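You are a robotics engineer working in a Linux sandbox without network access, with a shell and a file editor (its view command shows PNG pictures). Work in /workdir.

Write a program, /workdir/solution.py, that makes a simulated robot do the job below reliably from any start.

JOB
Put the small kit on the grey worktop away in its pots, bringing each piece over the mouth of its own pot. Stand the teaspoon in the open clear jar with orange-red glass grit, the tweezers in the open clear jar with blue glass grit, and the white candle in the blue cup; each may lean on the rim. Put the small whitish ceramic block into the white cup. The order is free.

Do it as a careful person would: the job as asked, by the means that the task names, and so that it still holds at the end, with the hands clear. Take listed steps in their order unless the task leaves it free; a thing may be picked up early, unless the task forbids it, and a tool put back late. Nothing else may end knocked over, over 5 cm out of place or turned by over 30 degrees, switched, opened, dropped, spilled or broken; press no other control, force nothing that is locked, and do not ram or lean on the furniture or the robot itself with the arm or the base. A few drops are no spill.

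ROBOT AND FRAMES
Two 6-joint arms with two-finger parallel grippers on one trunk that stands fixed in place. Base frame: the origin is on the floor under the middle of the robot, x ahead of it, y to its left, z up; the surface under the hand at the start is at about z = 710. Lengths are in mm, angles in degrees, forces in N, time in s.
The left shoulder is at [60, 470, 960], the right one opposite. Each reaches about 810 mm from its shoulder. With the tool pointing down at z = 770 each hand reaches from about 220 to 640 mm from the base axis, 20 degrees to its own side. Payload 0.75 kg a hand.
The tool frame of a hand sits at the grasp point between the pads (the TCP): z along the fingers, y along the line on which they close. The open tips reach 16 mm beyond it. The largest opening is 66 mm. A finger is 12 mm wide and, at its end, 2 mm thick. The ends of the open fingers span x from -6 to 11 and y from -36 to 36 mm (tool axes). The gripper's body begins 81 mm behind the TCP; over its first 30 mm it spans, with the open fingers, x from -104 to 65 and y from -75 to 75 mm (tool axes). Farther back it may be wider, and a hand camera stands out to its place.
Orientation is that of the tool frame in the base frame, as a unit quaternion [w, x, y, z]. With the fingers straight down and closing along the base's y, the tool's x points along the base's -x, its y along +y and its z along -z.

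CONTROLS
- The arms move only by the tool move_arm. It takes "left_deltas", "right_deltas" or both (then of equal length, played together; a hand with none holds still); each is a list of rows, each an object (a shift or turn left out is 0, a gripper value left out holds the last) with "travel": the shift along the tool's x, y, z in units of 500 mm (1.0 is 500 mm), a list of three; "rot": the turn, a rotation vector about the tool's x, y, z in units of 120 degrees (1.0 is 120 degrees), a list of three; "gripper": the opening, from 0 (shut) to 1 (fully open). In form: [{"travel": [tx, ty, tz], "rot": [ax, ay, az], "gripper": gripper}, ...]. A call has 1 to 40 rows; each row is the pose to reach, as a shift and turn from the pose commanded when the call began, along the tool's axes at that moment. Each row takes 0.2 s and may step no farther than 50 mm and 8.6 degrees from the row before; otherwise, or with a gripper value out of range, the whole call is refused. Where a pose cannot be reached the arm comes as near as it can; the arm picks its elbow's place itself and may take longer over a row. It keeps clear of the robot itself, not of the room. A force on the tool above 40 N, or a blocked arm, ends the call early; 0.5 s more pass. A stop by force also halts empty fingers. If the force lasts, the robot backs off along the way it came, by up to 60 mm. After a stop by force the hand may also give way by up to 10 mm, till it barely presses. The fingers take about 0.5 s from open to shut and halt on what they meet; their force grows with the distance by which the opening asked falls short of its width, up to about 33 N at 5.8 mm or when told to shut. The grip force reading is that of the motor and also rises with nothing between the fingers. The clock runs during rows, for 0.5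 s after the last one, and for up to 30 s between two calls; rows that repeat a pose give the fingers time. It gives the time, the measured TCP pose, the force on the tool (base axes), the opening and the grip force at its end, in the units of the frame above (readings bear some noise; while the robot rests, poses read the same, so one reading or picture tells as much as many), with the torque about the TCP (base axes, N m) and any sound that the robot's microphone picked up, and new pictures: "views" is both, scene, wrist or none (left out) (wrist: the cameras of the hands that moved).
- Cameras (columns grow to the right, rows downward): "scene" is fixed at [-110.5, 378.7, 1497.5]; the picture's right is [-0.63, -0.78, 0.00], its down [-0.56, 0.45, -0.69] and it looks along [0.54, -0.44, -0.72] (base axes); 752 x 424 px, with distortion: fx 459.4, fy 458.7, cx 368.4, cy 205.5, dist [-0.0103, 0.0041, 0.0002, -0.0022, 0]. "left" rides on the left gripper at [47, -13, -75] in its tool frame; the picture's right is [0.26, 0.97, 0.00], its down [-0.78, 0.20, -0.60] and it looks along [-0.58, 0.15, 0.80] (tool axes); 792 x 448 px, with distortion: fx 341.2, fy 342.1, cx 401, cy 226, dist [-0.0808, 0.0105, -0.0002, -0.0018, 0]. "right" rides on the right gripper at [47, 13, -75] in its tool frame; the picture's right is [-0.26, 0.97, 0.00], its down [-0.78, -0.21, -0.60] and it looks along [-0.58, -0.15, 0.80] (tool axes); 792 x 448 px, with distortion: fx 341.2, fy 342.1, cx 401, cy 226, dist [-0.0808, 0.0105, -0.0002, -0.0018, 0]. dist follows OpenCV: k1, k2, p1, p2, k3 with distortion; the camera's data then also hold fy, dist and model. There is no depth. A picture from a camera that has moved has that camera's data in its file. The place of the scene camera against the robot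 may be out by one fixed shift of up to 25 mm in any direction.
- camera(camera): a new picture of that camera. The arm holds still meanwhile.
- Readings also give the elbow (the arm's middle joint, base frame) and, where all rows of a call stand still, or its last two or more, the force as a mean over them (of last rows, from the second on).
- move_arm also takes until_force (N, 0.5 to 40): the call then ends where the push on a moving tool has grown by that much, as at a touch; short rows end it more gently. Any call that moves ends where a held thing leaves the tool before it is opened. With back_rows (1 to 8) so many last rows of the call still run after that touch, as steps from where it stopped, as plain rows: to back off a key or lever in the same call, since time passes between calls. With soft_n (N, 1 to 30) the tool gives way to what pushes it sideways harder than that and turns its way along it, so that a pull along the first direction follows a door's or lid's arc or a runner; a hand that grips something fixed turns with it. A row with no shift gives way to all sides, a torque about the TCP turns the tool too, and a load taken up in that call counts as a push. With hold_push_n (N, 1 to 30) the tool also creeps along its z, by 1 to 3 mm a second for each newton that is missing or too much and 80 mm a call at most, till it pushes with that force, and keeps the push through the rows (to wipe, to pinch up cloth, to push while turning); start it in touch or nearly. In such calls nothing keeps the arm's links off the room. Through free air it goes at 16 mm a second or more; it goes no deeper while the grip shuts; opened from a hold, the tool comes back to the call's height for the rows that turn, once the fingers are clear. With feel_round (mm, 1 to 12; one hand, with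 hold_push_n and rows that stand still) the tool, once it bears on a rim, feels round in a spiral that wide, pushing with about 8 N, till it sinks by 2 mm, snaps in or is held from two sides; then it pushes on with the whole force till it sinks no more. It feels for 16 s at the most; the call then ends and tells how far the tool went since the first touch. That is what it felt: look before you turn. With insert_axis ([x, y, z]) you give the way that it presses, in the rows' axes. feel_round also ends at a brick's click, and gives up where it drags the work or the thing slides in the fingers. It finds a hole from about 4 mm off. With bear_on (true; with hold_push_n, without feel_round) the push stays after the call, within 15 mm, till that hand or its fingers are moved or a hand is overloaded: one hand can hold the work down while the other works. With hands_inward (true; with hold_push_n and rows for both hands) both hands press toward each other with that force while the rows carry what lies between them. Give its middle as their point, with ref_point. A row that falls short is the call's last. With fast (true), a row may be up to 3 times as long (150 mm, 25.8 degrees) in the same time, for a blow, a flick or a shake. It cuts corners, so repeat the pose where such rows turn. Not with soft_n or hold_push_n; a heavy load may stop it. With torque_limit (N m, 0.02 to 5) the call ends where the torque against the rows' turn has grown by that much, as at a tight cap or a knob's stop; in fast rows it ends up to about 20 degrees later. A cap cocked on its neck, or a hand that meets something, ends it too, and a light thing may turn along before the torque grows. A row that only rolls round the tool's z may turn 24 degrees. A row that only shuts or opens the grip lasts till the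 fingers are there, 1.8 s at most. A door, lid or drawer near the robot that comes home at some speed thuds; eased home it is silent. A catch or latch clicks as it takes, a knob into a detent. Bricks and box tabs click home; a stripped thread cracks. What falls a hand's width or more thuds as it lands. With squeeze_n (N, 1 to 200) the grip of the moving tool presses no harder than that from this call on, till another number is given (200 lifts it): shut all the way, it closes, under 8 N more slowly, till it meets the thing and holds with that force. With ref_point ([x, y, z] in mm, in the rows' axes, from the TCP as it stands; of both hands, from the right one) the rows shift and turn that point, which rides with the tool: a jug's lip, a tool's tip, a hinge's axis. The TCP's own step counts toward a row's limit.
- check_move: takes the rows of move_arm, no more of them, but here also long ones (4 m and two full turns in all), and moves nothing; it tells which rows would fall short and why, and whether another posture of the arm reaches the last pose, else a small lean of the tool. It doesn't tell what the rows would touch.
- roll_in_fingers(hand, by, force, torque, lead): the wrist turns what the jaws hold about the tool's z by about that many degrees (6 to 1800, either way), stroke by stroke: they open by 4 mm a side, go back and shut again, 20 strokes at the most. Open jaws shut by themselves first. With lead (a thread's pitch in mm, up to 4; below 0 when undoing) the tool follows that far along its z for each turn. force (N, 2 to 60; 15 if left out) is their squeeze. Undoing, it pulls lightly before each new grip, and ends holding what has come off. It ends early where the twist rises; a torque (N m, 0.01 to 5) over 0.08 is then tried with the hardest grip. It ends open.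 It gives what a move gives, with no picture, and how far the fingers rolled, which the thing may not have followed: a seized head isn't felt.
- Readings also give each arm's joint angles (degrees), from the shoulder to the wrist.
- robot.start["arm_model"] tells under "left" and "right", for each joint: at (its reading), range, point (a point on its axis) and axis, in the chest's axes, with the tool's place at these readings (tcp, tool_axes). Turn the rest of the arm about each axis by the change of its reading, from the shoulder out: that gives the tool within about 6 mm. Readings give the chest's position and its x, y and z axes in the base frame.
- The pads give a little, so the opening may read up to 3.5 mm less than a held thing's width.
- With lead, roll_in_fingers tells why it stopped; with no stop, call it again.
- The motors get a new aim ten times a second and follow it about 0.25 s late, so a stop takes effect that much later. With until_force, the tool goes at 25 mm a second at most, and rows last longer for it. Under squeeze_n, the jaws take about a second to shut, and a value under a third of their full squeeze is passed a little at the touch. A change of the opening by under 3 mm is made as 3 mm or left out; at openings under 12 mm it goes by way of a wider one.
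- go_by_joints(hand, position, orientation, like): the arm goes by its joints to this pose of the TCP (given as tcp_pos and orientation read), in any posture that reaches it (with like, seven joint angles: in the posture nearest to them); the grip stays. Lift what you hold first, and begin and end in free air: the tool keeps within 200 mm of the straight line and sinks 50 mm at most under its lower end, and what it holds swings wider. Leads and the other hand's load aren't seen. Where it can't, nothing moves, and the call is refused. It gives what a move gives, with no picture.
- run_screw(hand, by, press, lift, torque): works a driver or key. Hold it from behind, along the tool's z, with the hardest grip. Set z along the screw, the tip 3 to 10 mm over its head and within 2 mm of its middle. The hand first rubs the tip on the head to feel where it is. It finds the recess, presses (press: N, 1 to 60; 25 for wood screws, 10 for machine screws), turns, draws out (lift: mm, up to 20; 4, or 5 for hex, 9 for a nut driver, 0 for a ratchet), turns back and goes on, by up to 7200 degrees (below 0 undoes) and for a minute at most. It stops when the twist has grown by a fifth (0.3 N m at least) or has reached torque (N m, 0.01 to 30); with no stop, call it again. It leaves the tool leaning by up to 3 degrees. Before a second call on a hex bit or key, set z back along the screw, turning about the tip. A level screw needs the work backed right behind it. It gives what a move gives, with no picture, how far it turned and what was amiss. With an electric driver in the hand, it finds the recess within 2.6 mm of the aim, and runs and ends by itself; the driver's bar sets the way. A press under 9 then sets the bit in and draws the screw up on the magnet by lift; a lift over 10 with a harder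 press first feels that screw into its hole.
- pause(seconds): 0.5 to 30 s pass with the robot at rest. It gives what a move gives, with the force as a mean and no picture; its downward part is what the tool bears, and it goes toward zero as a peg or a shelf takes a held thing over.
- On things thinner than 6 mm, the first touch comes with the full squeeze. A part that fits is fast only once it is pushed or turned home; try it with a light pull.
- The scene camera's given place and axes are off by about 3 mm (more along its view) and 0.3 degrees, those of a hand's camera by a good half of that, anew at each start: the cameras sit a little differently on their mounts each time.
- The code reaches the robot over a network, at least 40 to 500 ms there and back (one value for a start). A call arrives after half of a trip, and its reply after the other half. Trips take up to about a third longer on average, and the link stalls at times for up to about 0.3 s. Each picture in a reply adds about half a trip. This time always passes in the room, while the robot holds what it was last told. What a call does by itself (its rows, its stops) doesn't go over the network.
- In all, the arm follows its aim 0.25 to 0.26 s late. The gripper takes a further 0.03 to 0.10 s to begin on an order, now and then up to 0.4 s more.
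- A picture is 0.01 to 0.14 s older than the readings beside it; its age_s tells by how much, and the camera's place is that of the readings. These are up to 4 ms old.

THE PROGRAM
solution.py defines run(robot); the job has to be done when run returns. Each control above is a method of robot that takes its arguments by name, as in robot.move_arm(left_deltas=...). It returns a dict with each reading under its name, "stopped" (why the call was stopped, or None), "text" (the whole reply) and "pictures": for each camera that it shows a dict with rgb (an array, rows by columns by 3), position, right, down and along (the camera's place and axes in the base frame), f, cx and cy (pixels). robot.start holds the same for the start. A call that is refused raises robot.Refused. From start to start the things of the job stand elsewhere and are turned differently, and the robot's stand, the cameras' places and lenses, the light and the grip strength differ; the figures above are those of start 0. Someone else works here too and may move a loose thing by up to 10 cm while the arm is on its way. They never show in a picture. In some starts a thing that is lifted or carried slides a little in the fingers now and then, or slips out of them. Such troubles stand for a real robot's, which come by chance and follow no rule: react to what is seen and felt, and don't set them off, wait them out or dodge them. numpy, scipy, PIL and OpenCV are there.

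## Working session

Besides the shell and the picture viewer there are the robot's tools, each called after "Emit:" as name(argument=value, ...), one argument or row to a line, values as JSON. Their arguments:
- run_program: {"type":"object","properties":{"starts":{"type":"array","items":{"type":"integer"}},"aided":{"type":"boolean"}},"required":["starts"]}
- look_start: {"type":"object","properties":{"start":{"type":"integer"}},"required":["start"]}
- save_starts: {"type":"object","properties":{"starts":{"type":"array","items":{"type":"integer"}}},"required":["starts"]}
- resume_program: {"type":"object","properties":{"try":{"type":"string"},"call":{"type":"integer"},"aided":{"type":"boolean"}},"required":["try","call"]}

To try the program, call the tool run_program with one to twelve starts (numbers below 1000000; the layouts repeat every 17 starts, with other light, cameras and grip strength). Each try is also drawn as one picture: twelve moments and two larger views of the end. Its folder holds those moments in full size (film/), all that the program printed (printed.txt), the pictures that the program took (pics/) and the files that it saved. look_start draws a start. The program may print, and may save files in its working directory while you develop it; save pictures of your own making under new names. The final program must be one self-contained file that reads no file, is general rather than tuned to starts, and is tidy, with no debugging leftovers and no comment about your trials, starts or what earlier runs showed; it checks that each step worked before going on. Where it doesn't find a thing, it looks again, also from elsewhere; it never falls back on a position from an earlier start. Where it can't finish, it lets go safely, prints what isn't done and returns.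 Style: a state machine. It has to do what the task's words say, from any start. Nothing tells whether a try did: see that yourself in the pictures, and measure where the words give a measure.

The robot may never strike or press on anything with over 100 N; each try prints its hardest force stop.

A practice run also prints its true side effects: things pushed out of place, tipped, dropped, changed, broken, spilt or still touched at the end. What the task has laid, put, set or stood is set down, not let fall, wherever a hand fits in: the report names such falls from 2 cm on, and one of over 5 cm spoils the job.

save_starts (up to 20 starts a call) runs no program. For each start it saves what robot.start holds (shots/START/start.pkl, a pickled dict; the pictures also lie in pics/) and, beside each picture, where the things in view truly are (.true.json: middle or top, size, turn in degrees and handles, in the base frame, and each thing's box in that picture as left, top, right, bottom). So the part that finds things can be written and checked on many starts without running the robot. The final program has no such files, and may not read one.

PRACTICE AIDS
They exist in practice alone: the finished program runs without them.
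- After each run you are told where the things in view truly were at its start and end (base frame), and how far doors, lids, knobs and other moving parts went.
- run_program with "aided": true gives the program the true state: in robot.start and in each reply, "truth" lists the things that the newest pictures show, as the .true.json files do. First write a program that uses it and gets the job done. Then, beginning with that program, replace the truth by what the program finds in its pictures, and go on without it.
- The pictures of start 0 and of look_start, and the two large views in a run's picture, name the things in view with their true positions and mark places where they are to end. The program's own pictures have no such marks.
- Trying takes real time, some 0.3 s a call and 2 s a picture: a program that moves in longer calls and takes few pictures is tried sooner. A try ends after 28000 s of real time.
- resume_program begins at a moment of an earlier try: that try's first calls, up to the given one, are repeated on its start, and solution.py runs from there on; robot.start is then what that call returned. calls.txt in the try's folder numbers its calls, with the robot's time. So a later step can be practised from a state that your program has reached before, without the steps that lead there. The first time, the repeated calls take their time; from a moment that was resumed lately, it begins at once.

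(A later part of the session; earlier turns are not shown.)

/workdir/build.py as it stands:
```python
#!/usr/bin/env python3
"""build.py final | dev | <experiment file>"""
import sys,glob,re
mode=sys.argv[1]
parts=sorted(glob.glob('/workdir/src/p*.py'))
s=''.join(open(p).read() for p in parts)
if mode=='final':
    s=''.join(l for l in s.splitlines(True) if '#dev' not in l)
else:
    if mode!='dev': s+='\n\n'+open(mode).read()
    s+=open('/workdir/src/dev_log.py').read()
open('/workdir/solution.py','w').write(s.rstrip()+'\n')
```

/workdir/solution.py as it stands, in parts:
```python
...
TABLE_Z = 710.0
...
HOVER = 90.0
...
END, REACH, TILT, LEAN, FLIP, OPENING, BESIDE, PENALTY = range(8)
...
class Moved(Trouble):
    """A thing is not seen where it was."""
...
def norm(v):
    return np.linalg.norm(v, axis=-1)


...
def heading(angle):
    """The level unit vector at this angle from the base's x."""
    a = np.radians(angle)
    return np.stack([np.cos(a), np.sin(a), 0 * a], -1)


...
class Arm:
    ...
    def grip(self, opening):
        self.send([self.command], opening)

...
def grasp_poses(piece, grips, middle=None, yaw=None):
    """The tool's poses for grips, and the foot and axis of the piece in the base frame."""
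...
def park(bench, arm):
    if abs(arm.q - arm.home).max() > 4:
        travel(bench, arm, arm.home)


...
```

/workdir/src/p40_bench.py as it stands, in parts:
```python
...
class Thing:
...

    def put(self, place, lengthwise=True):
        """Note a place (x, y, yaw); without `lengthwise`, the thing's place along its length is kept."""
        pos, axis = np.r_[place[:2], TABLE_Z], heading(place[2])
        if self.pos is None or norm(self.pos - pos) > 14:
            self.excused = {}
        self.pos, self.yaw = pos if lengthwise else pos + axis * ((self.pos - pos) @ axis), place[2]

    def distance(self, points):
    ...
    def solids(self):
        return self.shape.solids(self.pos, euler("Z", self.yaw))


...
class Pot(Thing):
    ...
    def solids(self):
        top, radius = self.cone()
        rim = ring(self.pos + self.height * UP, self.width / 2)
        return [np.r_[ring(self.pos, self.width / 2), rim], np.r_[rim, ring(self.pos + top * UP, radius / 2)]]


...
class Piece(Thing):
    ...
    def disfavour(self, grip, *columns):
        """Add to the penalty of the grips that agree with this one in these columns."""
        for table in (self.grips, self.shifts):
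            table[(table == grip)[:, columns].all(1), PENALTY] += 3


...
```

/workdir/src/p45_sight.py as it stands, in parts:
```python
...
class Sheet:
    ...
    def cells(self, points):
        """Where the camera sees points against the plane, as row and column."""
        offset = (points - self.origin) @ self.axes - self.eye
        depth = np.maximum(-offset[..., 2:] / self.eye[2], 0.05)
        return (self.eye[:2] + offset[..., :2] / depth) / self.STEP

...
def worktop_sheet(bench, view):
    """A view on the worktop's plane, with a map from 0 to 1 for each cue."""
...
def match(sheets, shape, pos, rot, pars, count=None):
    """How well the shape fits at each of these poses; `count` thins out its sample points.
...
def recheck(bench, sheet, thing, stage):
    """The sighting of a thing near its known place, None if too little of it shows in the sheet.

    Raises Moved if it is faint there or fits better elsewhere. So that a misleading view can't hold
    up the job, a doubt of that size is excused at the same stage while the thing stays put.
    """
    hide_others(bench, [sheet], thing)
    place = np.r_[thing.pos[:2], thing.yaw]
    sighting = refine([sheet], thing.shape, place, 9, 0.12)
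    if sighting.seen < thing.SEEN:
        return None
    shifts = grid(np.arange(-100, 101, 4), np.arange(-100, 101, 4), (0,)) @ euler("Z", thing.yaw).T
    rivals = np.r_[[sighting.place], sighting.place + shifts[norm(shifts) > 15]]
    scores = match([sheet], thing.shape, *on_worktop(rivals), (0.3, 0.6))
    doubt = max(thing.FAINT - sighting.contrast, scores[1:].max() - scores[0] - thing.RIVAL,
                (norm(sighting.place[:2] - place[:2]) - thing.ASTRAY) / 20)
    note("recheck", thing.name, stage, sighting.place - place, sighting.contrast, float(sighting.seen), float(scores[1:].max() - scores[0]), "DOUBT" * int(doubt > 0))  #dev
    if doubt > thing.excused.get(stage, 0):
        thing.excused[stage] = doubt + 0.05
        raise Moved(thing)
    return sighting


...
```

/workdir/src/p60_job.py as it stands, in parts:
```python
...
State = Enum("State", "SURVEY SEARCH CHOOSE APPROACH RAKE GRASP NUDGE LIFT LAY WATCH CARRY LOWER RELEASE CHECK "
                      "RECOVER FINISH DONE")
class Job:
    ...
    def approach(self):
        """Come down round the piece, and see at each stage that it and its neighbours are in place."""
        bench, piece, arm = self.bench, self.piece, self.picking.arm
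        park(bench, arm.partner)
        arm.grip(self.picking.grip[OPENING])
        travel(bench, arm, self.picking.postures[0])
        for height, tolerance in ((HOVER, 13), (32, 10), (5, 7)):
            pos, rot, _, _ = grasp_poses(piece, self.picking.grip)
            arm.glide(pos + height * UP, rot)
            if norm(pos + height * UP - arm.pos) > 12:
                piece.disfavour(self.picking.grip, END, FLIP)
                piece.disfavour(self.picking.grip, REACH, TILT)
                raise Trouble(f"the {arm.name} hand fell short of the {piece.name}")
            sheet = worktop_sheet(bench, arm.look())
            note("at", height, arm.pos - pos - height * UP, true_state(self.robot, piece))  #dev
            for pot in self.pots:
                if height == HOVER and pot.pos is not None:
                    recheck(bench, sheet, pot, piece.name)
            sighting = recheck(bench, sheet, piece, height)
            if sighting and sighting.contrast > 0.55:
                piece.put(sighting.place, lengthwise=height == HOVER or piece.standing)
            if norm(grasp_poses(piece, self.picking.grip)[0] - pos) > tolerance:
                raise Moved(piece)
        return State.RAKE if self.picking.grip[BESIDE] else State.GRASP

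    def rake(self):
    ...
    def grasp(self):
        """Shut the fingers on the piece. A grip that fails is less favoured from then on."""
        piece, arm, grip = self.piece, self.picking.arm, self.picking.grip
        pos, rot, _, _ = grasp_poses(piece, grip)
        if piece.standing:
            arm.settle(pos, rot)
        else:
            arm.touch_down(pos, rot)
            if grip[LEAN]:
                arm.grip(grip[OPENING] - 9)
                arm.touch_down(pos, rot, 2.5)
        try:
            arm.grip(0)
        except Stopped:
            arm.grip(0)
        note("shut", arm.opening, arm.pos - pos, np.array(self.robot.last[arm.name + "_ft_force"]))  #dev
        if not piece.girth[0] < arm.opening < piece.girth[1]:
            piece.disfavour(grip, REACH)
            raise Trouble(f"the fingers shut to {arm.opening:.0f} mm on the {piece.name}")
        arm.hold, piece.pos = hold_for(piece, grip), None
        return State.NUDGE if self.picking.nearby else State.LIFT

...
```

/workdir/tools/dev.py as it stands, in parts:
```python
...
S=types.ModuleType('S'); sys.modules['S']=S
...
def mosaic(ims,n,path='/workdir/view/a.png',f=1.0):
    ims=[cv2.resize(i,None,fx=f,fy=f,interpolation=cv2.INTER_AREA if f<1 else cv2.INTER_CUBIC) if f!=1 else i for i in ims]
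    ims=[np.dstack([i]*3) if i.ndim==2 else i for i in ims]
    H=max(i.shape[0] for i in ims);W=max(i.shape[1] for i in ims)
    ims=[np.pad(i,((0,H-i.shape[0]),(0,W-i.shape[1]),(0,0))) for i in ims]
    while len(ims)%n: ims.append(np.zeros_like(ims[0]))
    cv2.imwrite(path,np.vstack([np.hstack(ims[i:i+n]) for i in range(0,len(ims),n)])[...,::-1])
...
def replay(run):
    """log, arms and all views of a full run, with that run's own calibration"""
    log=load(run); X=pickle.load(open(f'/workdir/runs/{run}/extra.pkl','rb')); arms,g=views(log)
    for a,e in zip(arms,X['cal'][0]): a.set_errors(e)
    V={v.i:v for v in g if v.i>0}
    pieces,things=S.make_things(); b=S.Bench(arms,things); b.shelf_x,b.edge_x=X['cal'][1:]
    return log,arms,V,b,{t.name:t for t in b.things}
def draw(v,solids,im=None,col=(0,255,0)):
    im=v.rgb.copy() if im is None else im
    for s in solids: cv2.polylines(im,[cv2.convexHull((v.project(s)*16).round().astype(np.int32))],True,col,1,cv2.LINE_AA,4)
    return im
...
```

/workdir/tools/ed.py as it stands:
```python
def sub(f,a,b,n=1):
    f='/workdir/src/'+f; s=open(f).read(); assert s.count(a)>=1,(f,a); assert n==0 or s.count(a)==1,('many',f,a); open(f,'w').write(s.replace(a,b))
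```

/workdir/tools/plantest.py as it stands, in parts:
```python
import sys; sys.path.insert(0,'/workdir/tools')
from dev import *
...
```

View /workdir/runs/026_start1028/film.png

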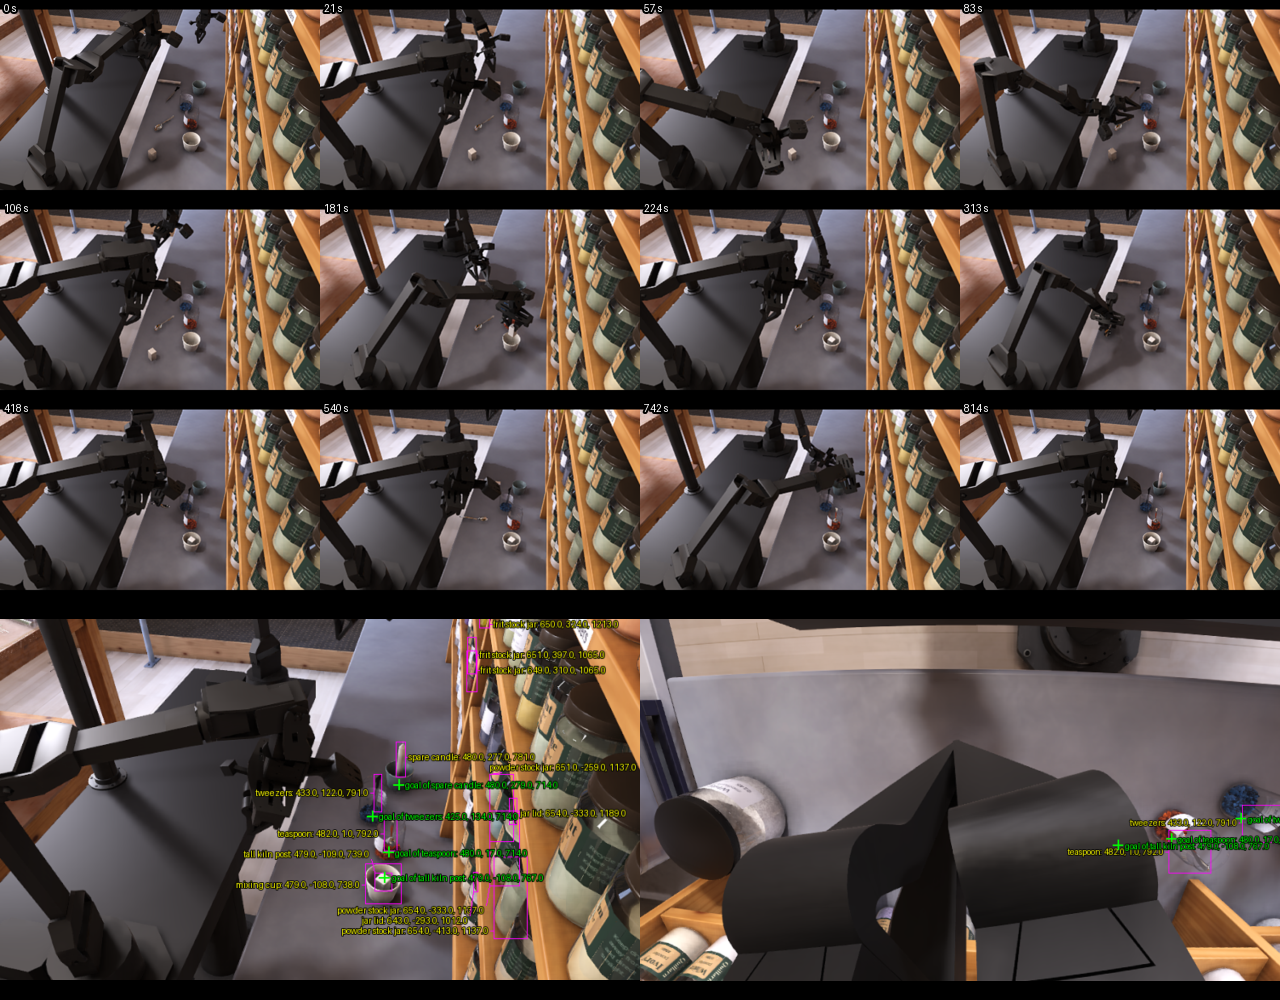

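```bash
cd /workdir && export OMP_NUM_THREADS=1 && cat > /tmp/b1.py <<'E'
import sys; sys.path.insert(0,'/workdir/tools')
from dev import *
log,arms,V,b,T=replay('027_start1033')
bl=T['block']; ims=[]
for i,p,d in ((105,[444.9,-326.7,34.7],[-1.3,3.7,-.9]),(107,[443.6,-323.0,33.8],[-3.6,13.4,-1.6])):
    v=V[i]; im=v.rgb.copy()
    for pl,c in ((np.array(p),(0,255,0)),(np.add(p,d),(255,0,0))):
        bl.put(pl); draw(v,bl.solids()[:1],im,c)
    sh=S.worktop_sheet(b,v); r,c=sh.cells(bl.pos+[0,0,30]).astype(int); crop=lambda a:cv2.resize((np.clip(a,0,1)*sh.shown*255).astype(np.uint8)[max(r-60,0):r+60,c-60:c+60],(448,448),interpolation=cv2.INTER_NEAREST)
    ims+=[im[:,150:598],crop(sh.cues['pale']),crop(sh.cues['light'])]
mosaic(ims,3)
print([(a.zero,a.mount,a.shift) for a in arms])
E
python3 /tmp/b1.py | cut -c1-500
```

```text
Traceback (most recent call last):
  File "/tmp/b1.py", line 8, in <module>
    bl.put(pl); draw(v,bl.solids()[:1],im,c)
                ~~~~^^^^^^^^^^^^^^^^^^^^^^^^
  File "/workdir/tools/dev.py", line 82, in draw
    for s in solids: cv2.polylines(im,[cv2.convexHull((v.project(s)*16).round().astype(np.int32))],True,col,1,cv2.LINE_AA,4)
                                                       ^^^^^^^^^
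AttributeError: 'View' object has no attribute 'project'
```

View /workdir/view/a.png

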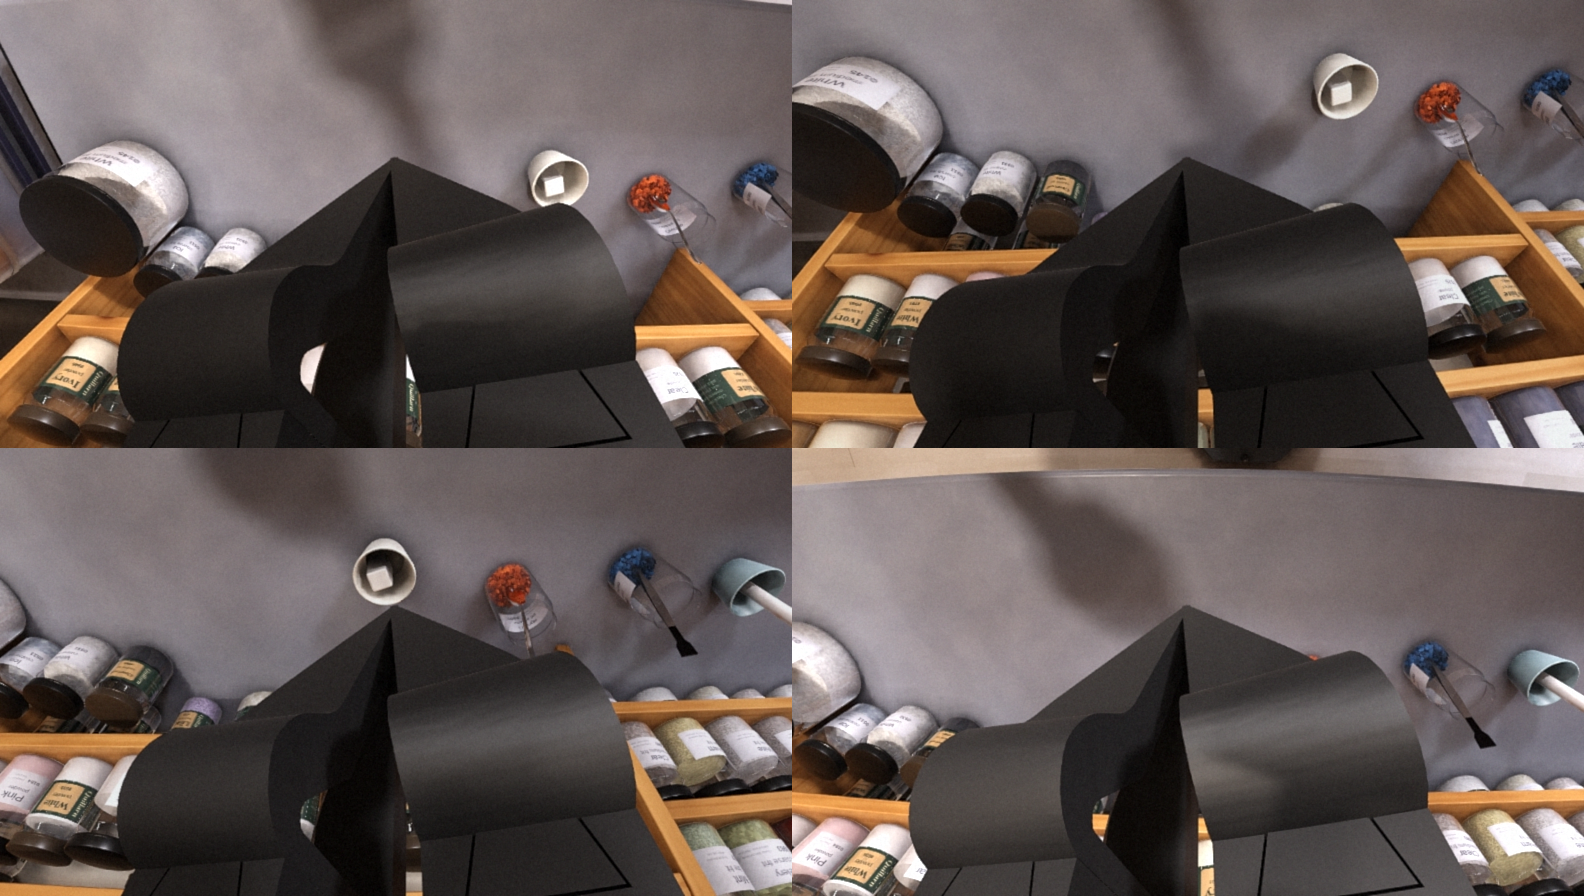

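```bash
cd /workdir && python3 - <<'E'
import glob,re,collections,numpy as np
D=collections.defaultdict(list)
for f in sorted(glob.glob('runs/01[4-9]*/notes.txt')+glob.glob('runs/027*/notes.txt')):
    for l in open(f):
        m=re.match(r'\[(\d+)\] recheck (block|tweezers|teaspoon|candle) ([\d.]+) \[(.*?)\] ([-\d.]+) ([-\d.]+) ([-\d.]+)',l)
        if m and float(m[5])>0.55:
            d=np.array(m[4].split(),float); D[m[2],m[3]].append((round(np.hypot(*d[:2]),1),round(abs(d[2]),1),f.split('/')[1].replace('_start',':')))
for k in sorted(D): v=sorted(D[k]); print(k,len(v),'med',v[len(v)//2][0],'top',[(float(a),c) for a,b,c in v[-6:]],'yaw',max(x[1] for x in v))
E
```

```text
('block', '32') 52 med 0.5 top [(1.7, '017:18'), (1.8, '027:1033'), (1.9, '014:12'), (3.1, '027:1033'), (3.5, '027:1033'), (3.9, '027:1033')] yaw 2.1
('block', '5') 46 med 0.7 top [(10.8, '018:30'), (12.3, '027:1033'), (12.7, '027:1033'), (13.2, '027:1033'), (13.7, '027:1033'), (13.9, '027:1033')] yaw 1.6
('block', '90.00') 56 med 1.3 top [(2.5, '017:18'), (3.3, '019:121'), (3.7, '015:22'), (3.9, '027:1033'), (4.4, '014:12'), (4.9, '018:29')] yaw 2.9
('candle', '32') 69 med 0.9 top [(2.5, '027:1028'), (2.7, '016:25'), (2.7, '015:22'), (3.1, '017:27'), (3.5, '015:31'), (3.6, '018:29')] yaw 0.9
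('candle', '5') 55 med 1.3 top [(2.5, '017:121'), (3.0, '015:36'), (3.4, '018:48'), (3.5, '027:1028'), (3.8, '014:16'), (4.7, '017:26')] yaw 1.0
('candle', '90.00') 69 med 1.3 top [(3.1, '016:32'), (3.1, '016:25'), (3.3, '017:27'), (3.4, '014:8'), (3.6, '016:25'), (3.8, '027:1028')] yaw 1.5
('teaspoon', '32') 61 med 1.5 top [(3.5, '017:27'), (3.6, '019:53'), (3.6, '015:22'), (4.1, '014:7'), (4.3, '018:121'), (4.4, '018:28')] yaw 3.5
('teaspoon', '5') 52 med 1.7 top [(3.8, '018:23'), (3.8, '015:22'), (3.9, '018:28'), (3.9, '014:10'), (4.9, '017:27'), (5.3, '016:32')] yaw 2.9
('teaspoon', '90.00') 61 med 2.1 top [(4.0, '018:30'), (4.2, '014:13'), (4.4, '016:33'), (4.8, '014:15'), (5.2, '027:1033'), (9.2, '014:7')] yaw 3.7
('tweezers', '32') 63 med 1.2 top [(3.0, '017:87'), (3.0, '016:70'), (3.0, '016:70'), (3.5, '017:18'), (4.2, '016:33'), (4.4, '015:19')] yaw 4.4
('tweezers', '5') 63 med 1.2 top [(3.3, '016:33'), (3.4, '014:16'), (3.6, '016:53'), (4.1, '017:104'), (4.3, '018:121'), (4.8, '017:18')] yaw 4.3
('tweezers', '90.00') 65 med 1.4 top [(4.0, '015:31'), (5.1, '016:33'), (5.3, '017:104'), (5.9, '015:22'), (6.0, '015:31'), (6.4, '017:138')] yaw 3.5
```

```bash
cd /workdir && export OMP_NUM_THREADS=1 && sed -i '$ d' src/dev_log.py && tail -1 src/dev_log.py && echo "S.View.project = lambda self, points: self.pixels((points - self.pos) @ self.rot)" >> tools/dev.py && python3 /tmp/b1.py | cut -c1-500
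```

```text
        open("notes.txt", "w").write("\n".join(NOTES) + "\n")
[(array([ 0.5,  0.1,  0.1, -2.9,  2.5,  0.8]), array([-0.1,  0.1,  0. ,  0.4,  0.4, -2.2]), array([-2.3, -0.4,  0.2])), (array([ 0.1, -0.2,  0.1,  1.1,  1.9, -0.8]), array([-0.1,  0. ,  0. , -0.3, -0.6, -2.7]), array([ 1.9,  0.5, -0.2]))]
```

View /workdir/view/a.png

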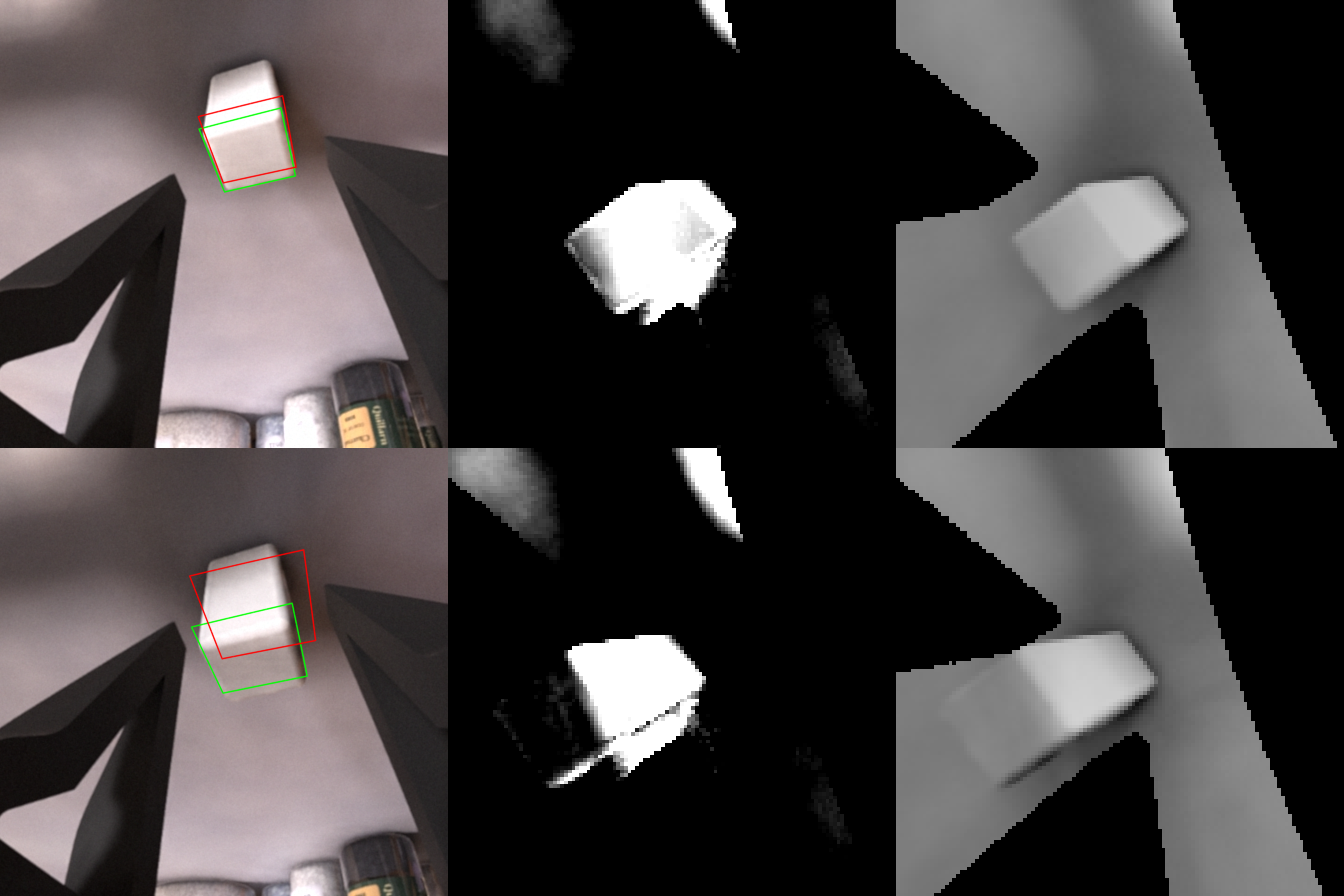

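```bash
cd /workdir && export OMP_NUM_THREADS=1 && python3 - <<'E'
import sys; sys.path.insert(0,'tools')
from ed import sub
sub('p40_bench.py','''    def put(self, place, lengthwise=True):
        """Note a place (x, y, yaw); without `lengthwise`, the thing's place along its length is kept."""
        pos, axis = np.r_[place[:2], TABLE_Z], heading(place[2])
        if self.pos is None or norm(self.pos - pos) > 14:
            self.excused = {}
        self.pos, self.yaw = pos if lengthwise else pos + axis * ((self.pos - pos) @ axis), place[2]
''','''    def put(self, place):
        """Note a place (x, y, yaw)."""
        pos = np.r_[place[:2], TABLE_Z]
        if self.pos is None or norm(self.pos - pos) > 14:
            self.excused = {}
        self.pos, self.yaw = pos, place[2]

    def trust(self, stage, doubt):
        """Whether a view agrees with the known place; a doubt above 0 raises Moved.

        If the thing then turns out to have stayed put, it was the view that misled. From then
        on, a view at that stage with no greater doubt is only set aside.
        """
        if doubt > self.excused.get(stage, 0):
            self.excused[stage] = doubt + 0.06
            raise Moved(self)
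        return doubt <= 0
''')
sub('p45_sight.py','''    """The sighting of a thing near its known place, None if too little of it shows in the sheet.

    Raises Moved if it is faint there or fits better elsewhere. So that a misleading view can't hold
    up the job, a doubt of that size is excused at the same stage while the thing stays put.
    """
''','''    """The sighting of a thing near its known place, None if the sheet shows too little of it or misleads.

    The place is doubted if the thing is faint there or fits better elsewhere.
    """
''')
sub('p45_sight.py','''    if doubt > thing.excused.get(stage, 0):
        thing.excused[stage] = doubt + 0.05
        raise Moved(thing)
    return sighting
''','''    return sighting if thing.trust(stage, doubt) else None
''')
sub('p60_job.py','''        bench, piece, arm = self.bench, self.piece, self.picking.arm
        park(bench, arm.partner)
        arm.grip(self.picking.grip[OPENING])
''','''        bench, piece, arm, grip = self.bench, self.piece, self.picking.arm, self.picking.grip
        park(bench, arm.partner)
        arm.grip(grip[OPENING])
''')
sub('p60_job.py','''            pos, rot, _, _ = grasp_poses(piece, self.picking.grip)
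''','''            pos, rot, _, _ = grasp_poses(piece, grip)
''')
sub('p60_job.py','''                piece.disfavour(self.picking.grip, END, FLIP)
                piece.disfavour(self.picking.grip, REACH, TILT)
''','''                piece.disfavour(grip, END, FLIP)
                piece.disfavour(grip, REACH, TILT)
''')
sub('p60_job.py','''                piece.put(sighting.place, lengthwise=height == HOVER or piece.standing)
            if norm(grasp_poses(piece, self.picking.grip)[0] - pos) > tolerance:
                raise Moved(piece)
        return State.RAKE if self.picking.grip[BESIDE] else State.GRASP
''','''                middle, yaw = np.r_[sighting.place[:2], TABLE_Z], sighting.place[2]
                if height < HOVER and not piece.standing:  # too near to see both ends
                    middle += heading(yaw) * ((piece.pos - middle) @ heading(yaw))
                shift = norm(grasp_poses(piece, grip, middle, yaw)[0] - pos)
                if piece.trust(height, (shift - tolerance) / 60):
                    piece.put(np.r_[middle[:2], yaw])
        return State.RAKE if grip[BESIDE] else State.GRASP
''')
E
awk '$2>330 && $2<680 {printf "%s:%d%s ",$1,$2,substr($4,1,1)}' runs/026_start1028/calls.txt | cut -c1-3000
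```

```text
229:330p 230:332m 231:334g 232:336g 233:337m 234:338g 235:338m 236:339g 237:340m 238:341g 239:342m 240:343g 241:344g 242:345m 243:346g 244:347m 245:348g 246:349m 247:350g 248:351m 249:352g 250:353m 251:354g 252:355m 253:356g 254:357m 255:358g 256:359g 257:360m 258:361g 259:362m 260:363g 261:363m 262:365g 263:396m 264:398g 265:399g 266:400g 267:401m 268:402m 269:404m 270:405m 271:406m 272:407m 273:409m 274:409m 275:410m 276:411m 277:412m 278:415m 279:417g 280:419g 281:422m 282:423m 283:424m 284:425m 285:425m 286:426m 287:427m 288:428m 289:430p 290:432m 291:435g 292:437g 293:438m 294:439g 295:441g 296:442m 297:442m 298:445m 299:446m 300:447m 301:448m 302:450m 303:450m 304:451m 305:452m 306:455m 307:456m 308:458m 309:460g 310:462g 311:464g 312:464m 313:467g 314:469g 315:470m 316:471p 317:473g 318:474g 319:476g 320:478g 321:479g 322:481m 323:481g 324:482m 325:483g 326:484m 327:485g 328:486m 329:487g 330:488g 331:489m 332:490g 333:491m 334:492g 335:493m 336:494g 337:495m 338:496g 339:497m 340:498g 341:498m 342:500g 343:500m 344:502g 345:503g 346:503m 347:504g 348:505m 349:506g 350:507m 351:508g 352:540m 353:541g 354:542g 355:543m 356:544m 357:546m 358:547m 359:549m 360:550m 361:551m 362:552m 363:553m 364:553m 365:554m 366:557m 367:560g 368:562m 369:564m 370:564m 371:565m 372:566m 373:567m 374:567m 375:569m 376:570p 377:573m 378:575g 379:577g 380:578g 381:579m 382:581g 383:582g 384:583m 385:584m 386:586m 387:587m 388:589m 389:589m 390:592m 391:593m 392:594m 393:595m 394:598m 395:599m 396:600m 397:603g 398:604g 399:606g 400:607m 401:609g 402:611g 403:612g 404:613g 405:614g 406:615m 407:616m 408:616m 409:618m 410:619m 411:619m 412:620m 413:621m 414:622m 415:623m 416:624m 417:625m 418:625m 419:627m 420:628g 421:630g 422:630m 423:632g 424:634g 425:635m 426:636g 427:638g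 428:639m 429:640m 430:640m 431:641m 432:643m 433:644m 434:645m 435:646m 436:646m 437:648m 438:649m 439:653m 440:654m 441:655m 442:656m 443:657m 444:657m 445:658m 446:659m 447:660m 448:661m 449:662p 450:667m 451:668g 452:670g 453:671m 454:672g 455:674g 456:676m 457:677g 458:679g 
```

```bash
cd /workdir && cat > solution.py <<'E'
def run(robot):
    s = robot.start
    print({k: s[k] for k in ("stopped", "right_tcp_pos", "right_orientation", "right_gripper_width", "right_joint angles")})
    robot.camera(camera="right")
    r = robot.camera(camera="left")
    print([(t["name"], t.get("centre", t.get("top")), t.get("tilt"), t.get("foot_top_z")) for t in r["truth"] if t["name"] in ("teaspoon", "jar use orange", "frit jar")])
E
```

```text
(no output)
```

Emit:
resume_program(
  try="026_start1028",
  call=314,
  aided=true,
)

```text
start 1028: the program ran to its end; ended at 470 s after 2 calls; force stops 0; side effects: none; picture: runs/028_start1028/film.png
truly, at the start (base frame, mm): teaspoon middle [340.0, 6.0, 717.0], turned -121.0 degrees; jar use orange top [463.0, 19.0, 714.0], turned -83.0 degrees; tweezers middle [339.0, 226.0, 711.0], turned -107.0 degrees; jar use blue top [425.0, 134.0, 714.0], turned 155.0 degrees; spare candle middle [303.0, 330.0, 719.0], turned -90.0 degrees; cup top [478.0, 280.0, 714.0], turned -26.0 degrees; tall kiln post middle [328.0, -201.0, 735.0], turned -130.0 degrees; mixing cup middle [478.0, -108.0, 738.0], turned 161.0 degrees; jar lid middle [655.0, 404.0, 968.0], turned -104.0 degrees; frit stock jar middle [651.0, 397.0, 1065.0], turned -89.0 degrees; jar lid middle [651.0, 318.0, 968.0], turned -98.0 degrees; frit stock jar middle [649.0, 310.0, 1065.0], turned -84.0 degrees; frit stock jar middle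 [655.0, 404.0, 916.0], turned -104.0 degrees; jar lid middle [651.0, 493.0, 968.0], turned -101.0 degrees; frit stock jar middle [650.0, 484.0, 1065.0], turned -91.0 degrees; frit stock jar middle [651.0, 318.0, 916.0], turned -98.0 degrees
truly, at the end (base frame, mm): teaspoon middle [282.0, 24.0, 718.0], turned 12.0 degrees; jar use orange top [480.0, 17.0, 714.0], turned -78.0 degrees; tweezers middle [434.0, 122.0, 792.0], turned 102.0 degrees; jar use blue top [425.0, 134.0, 714.0], turned 155.0 degrees; spare candle middle [303.0, 330.0, 719.0], turned -90.0 degrees; cup top [478.0, 280.0, 714.0], turned -26.0 degrees; tall kiln post middle [479.0, -109.0, 739.0], turned 149.0 degrees; mixing cup middle [479.0, -108.0, 738.0], turned 161.0 degrees; frit jar middle [480.0, 17.0, 767.0], turned -78.0 degrees; tweezers arm middle [431.0, 127.0, 780.0], turned to -0.0 degrees (shut 0.0, open 4.0); powder stock jar middle [655.0, -60.0, 960.0], turned -82.0 degrees; frit jar middle [425.0, 134.0, 767.0], turned 155.0 degrees; powder stock jar middle [648.0, -147.0, 960.0], turned -96.0 degrees; jar lid middle [655.0, -60.0, 1012.0], turned -82.0 degrees; powder stock jar middle [656.0, 29.0, 960.0], turned -95.0 degrees; jar lid middle [648.0, -147.0, 1012.0], turned -96.0 degrees
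truly, parts that move: tweezers arm turns from 0 (shut) to 4 (open) degrees: -0 at the start, -0 to -0 on the way, -0 at the end
{'stopped': 'stopped (right hand): the held thing left the tool; the commanded pose is now the measured one', 'right_tcp_pos': [432.4, -62.7, 915.9], 'right_orientation': [-0.037, 0.086, 0.935, 0.342], 'right_gripper_width': 0.0, 'right_joint angles': [36.6, 28.4, 0.0, 86.8, 44.7, 48.4, 21.4]}
[('teaspoon', [282.0, 24.0, 718.0], 177, [708.0, 728.0]), ('jar use orange', [480.0, 17.0, 714.0], None, None), ('frit jar', [480.0, 17.0, 767.0], 0, [710.0, 824.0]), ('frit jar', [425.0, 134.0, 767.0], 0, [710.0, 824.0])]
```

```bash
cd /workdir && cp solution.py /tmp/probe.py && ./build.py final && ls runs | tail -1 && ls runs/$(ls runs | tail -1)/pics
```

```text
028_start1028
356_right.json
356_right.png
357_left.json
357_left.png
```

```bash
cd /workdir && cp /tmp/probe.py solution.py
```

```text
(no output)
```

Emit:
resume_program(
  try="026_start1028",
  call=262,
  aided=true,
)

```text
start 1028: the program ran to its end; ended at 365 s after 2 calls; force stops 0; side effects: none; picture: runs/029_start1028/film.png
truly, at the start (base frame, mm): teaspoon middle [340.0, 6.0, 717.0], turned -121.0 degrees; jar use orange top [463.0, 19.0, 714.0], turned -83.0 degrees; tweezers middle [339.0, 226.0, 711.0], turned -107.0 degrees; jar use blue top [425.0, 134.0, 714.0], turned 155.0 degrees; spare candle middle [303.0, 330.0, 719.0], turned -90.0 degrees; cup top [478.0, 280.0, 714.0], turned -26.0 degrees; tall kiln post middle [328.0, -201.0, 735.0], turned -130.0 degrees; mixing cup middle [478.0, -108.0, 738.0], turned 161.0 degrees; jar lid middle [655.0, 404.0, 968.0], turned -104.0 degrees; frit stock jar middle [651.0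, 397.0, 1065.0], turned -89.0 degrees; jar lid middle [651.0, 318.0, 968.0], turned -98.0 degrees; frit stock jar middle [649.0, 310.0, 1065.0], turned -84.0 degrees; frit stock jar middle [655.0, 404.0, 916.0], turned -104.0 degrees; jar lid middle [651.0, 493.0, 968.0], turned -101.0 degrees; frit stock jar middle [650.0, 484.0, 1065.0], turned -91.0 degrees; frit stock jar middle [651.0, 318.0, 916.0], turned -98.0 degrees
truly, at the end (base frame, mm): teaspoon middle [305.0, 54.0, 717.0], turned -94.0 degrees; jar use orange top [463.0, 19.0, 714.0], turned -83.0 degrees; tweezers middle [435.0, 122.0, 792.0], turned 103.0 degrees; jar use blue top [425.0, 134.0, 714.0], turned 155.0 degrees; spare candle middle [303.0, 330.0, 719.0], turned -90.0 degrees; cup top [478.0, 280.0, 714.0], turned -26.0 degrees; tall kiln post middle [479.0, -109.0, 739.0], turned 149.0 degrees; mixing cup middle [479.0, -108.0, 738.0], turned 161.0 degrees; powder stock jar middle [654.0, -333.0, 1137.0], turned -108.0 degrees; frit stock jar middle [649.0, 310.0, 1065.0], turned -84.0 degrees; jar lid middle [643.0, -293.0, 1012.0], turned -86.0 degrees; frit stock jar middle [651.0, 397.0, 1065.0], turned -89.0 degrees; powder stock jar middle [651.0, -259.0, 1137.0], turned -105.0 degrees; powder stock jar middle [654.0, -413.0, 1137.0], turned -111.0 degrees; frit stock jar middle [650.0, 324.0, 1213.0], turned -88.0 degrees; jar lid middle [654.0, -333.0, 1189.0], turned -108.0 degrees
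truly, parts that move: tweezers arm turns from 0 (shut) to 4 (open) degrees: -0 at the start, -0 to -0 on the way, -0 at the end
{'stopped': None, 'right_tcp_pos': [300.7, -345.7, 1101.4], 'right_orientation': [-0.147, -0.156, 0.976, -0.039], 'right_gripper_width': 0.0, 'right_joint angles': [26.7, -5.2, 0.0, 89.9, 0.9, 112.8, 8.7]}
[('teaspoon', [305.0, 54.0, 717.0], 0, [710.0, 724.0]), ('jar use orange', [463.0, 19.0, 714.0], None, None)]
```

Emit:
resume_program(
  try="026_start1028",
  call=312,
  aided=true,
)

```text
start 1028: the program ran to its end; ended at 464 s after 2 calls; force stops 0; side effects: none; picture: runs/030_start1028/film.png
truly, at the start (base frame, mm): teaspoon middle [340.0, 6.0, 717.0], turned -121.0 degrees; jar use orange top [463.0, 19.0, 714.0], turned -83.0 degrees; tweezers middle [339.0, 226.0, 711.0], turned -107.0 degrees; jar use blue top [425.0, 134.0, 714.0], turned 155.0 degrees; spare candle middle [303.0, 330.0, 719.0], turned -90.0 degrees; cup top [478.0, 280.0, 714.0], turned -26.0 degrees; tall kiln post middle [328.0, -201.0, 735.0], turned -130.0 degrees; mixing cup middle [478.0, -108.0, 738.0], turned 161.0 degrees; jar lid middle [655.0, 404.0, 968.0], turned -104.0 degrees; frit stock jar middle [651.0, 397.0, 1065.0], turned -89.0 degrees; jar lid middle [651.0, 318.0, 968.0], turned -98.0 degrees; frit stock jar middle [649.0, 310.0, 1065.0], turned -84.0 degrees; frit stock jar middle [655.0, 404.0, 916.0], turned -104.0 degrees; jar lid middle [651.0, 493.0, 968.0], turned -101.0 degrees; frit stock jar middle [650.0, 484.0, 1065.0], turned -91.0 degrees; frit stock jar middle [651.0, 318.0, 916.0], turned -98.0 degrees
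truly, at the end (base frame, mm): teaspoon middle [299.0, -7.0, 717.0], turned 93.0 degrees; jar use orange top [463.0, 19.0, 714.0], turned -83.0 degrees; tweezers middle [435.0, 122.0, 792.0], turned 102.0 degrees; jar use blue top [425.0, 134.0, 714.0], turned 155.0 degrees; spare candle middle [303.0, 330.0, 719.0], turned -90.0 degrees; cup top [478.0, 280.0, 714.0], turned -26.0 degrees; tall kiln post middle [479.0, -109.0, 739.0], turned 149.0 degrees; mixing cup middle [479.0, -108.0, 738.0], turned 161.0 degrees; frit jar middle [463.0, 19.0, 767.0], turned -83.0 degrees; tweezers arm middle [431.0, 127.0, 780.0], turned to -0.0 degrees (shut 0.0, open 4.0); frit jar middle [425.0, 134.0, 767.0], turned 155.0 degrees; mixing cup middle [478.0, 280.0, 738.0], turned -26.0 degrees; jar lid middle [654.0, 159.0, 968.0], turned -94.0 degrees; frit stock jar middle [654.0, 159.0, 916.0], turned -94.0 degrees; frit stock jar middle [643.0, 154.0, 1065.0], turned -104.0 degrees; jar lid middle [650.0, 239.0, 968.0], turned -109.0 degrees
truly, parts that move: tweezers arm turns from 0 (shut) to 4 (open) degrees: -0 at the start, -0 to -0 on the way, -0 at the end
{'stopped': None, 'right_tcp_pos': [308.1, -66.0, 794.8], 'right_orientation': [-0.137, 0.73, -0.655, -0.136], 'right_gripper_width': 0.0, 'right_joint angles': [52.6, 29.8, 0.0, 104.9, 28.2, 31.1, -66.2]}
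[('teaspoon', [299.0, -7.0, 717.0], 18, [706.0, 729.0]), ('jar use orange', [463.0, 19.0, 714.0], None, None), ('frit jar', [463.0, 19.0, 767.0], 0, [710.0, 824.0]), ('frit jar', [425.0, 134.0, 767.0], 0, [710.0, 824.0])]
```

```bash
cd /workdir && ./build.py final && ls runs | tail -2; awk '$2>225 && $2<332 {printf "%s:%d%s ",$1,$2,substr($4,1,1)}' runs/026_start1028/calls.txt | cut -c1-3000
```

```text
029_start1028
030_start1028
154:227m 155:228m 156:229m 157:232g 158:234g 159:235g 160:236m 161:240g 162:241g 163:242g 164:243m 165:244m 166:244m 167:246m 168:247m 169:251m 170:252m 171:253m 172:254m 173:255m 174:256m 175:256m 176:257m 177:258m 178:259m 179:260m 180:260m 181:261m 182:262m 183:263m 184:264m 185:266p 186:271m 187:273g 188:275g 189:276g 190:277m 191:279g 192:281g 193:282g 194:286m 195:287g 196:289g 197:290m 198:290m 199:293m 200:294m 201:296m 202:296m 203:298m 204:299m 205:300m 206:300m 207:301m 208:302m 209:305m 210:306m 211:307m 212:308m 213:308m 214:309m 215:310m 216:311m 217:313p 218:315m 219:316g 220:318g 221:319m 222:321g 223:323g 224:323m 225:324m 226:327m 227:328m 228:329m 229:330p 
```

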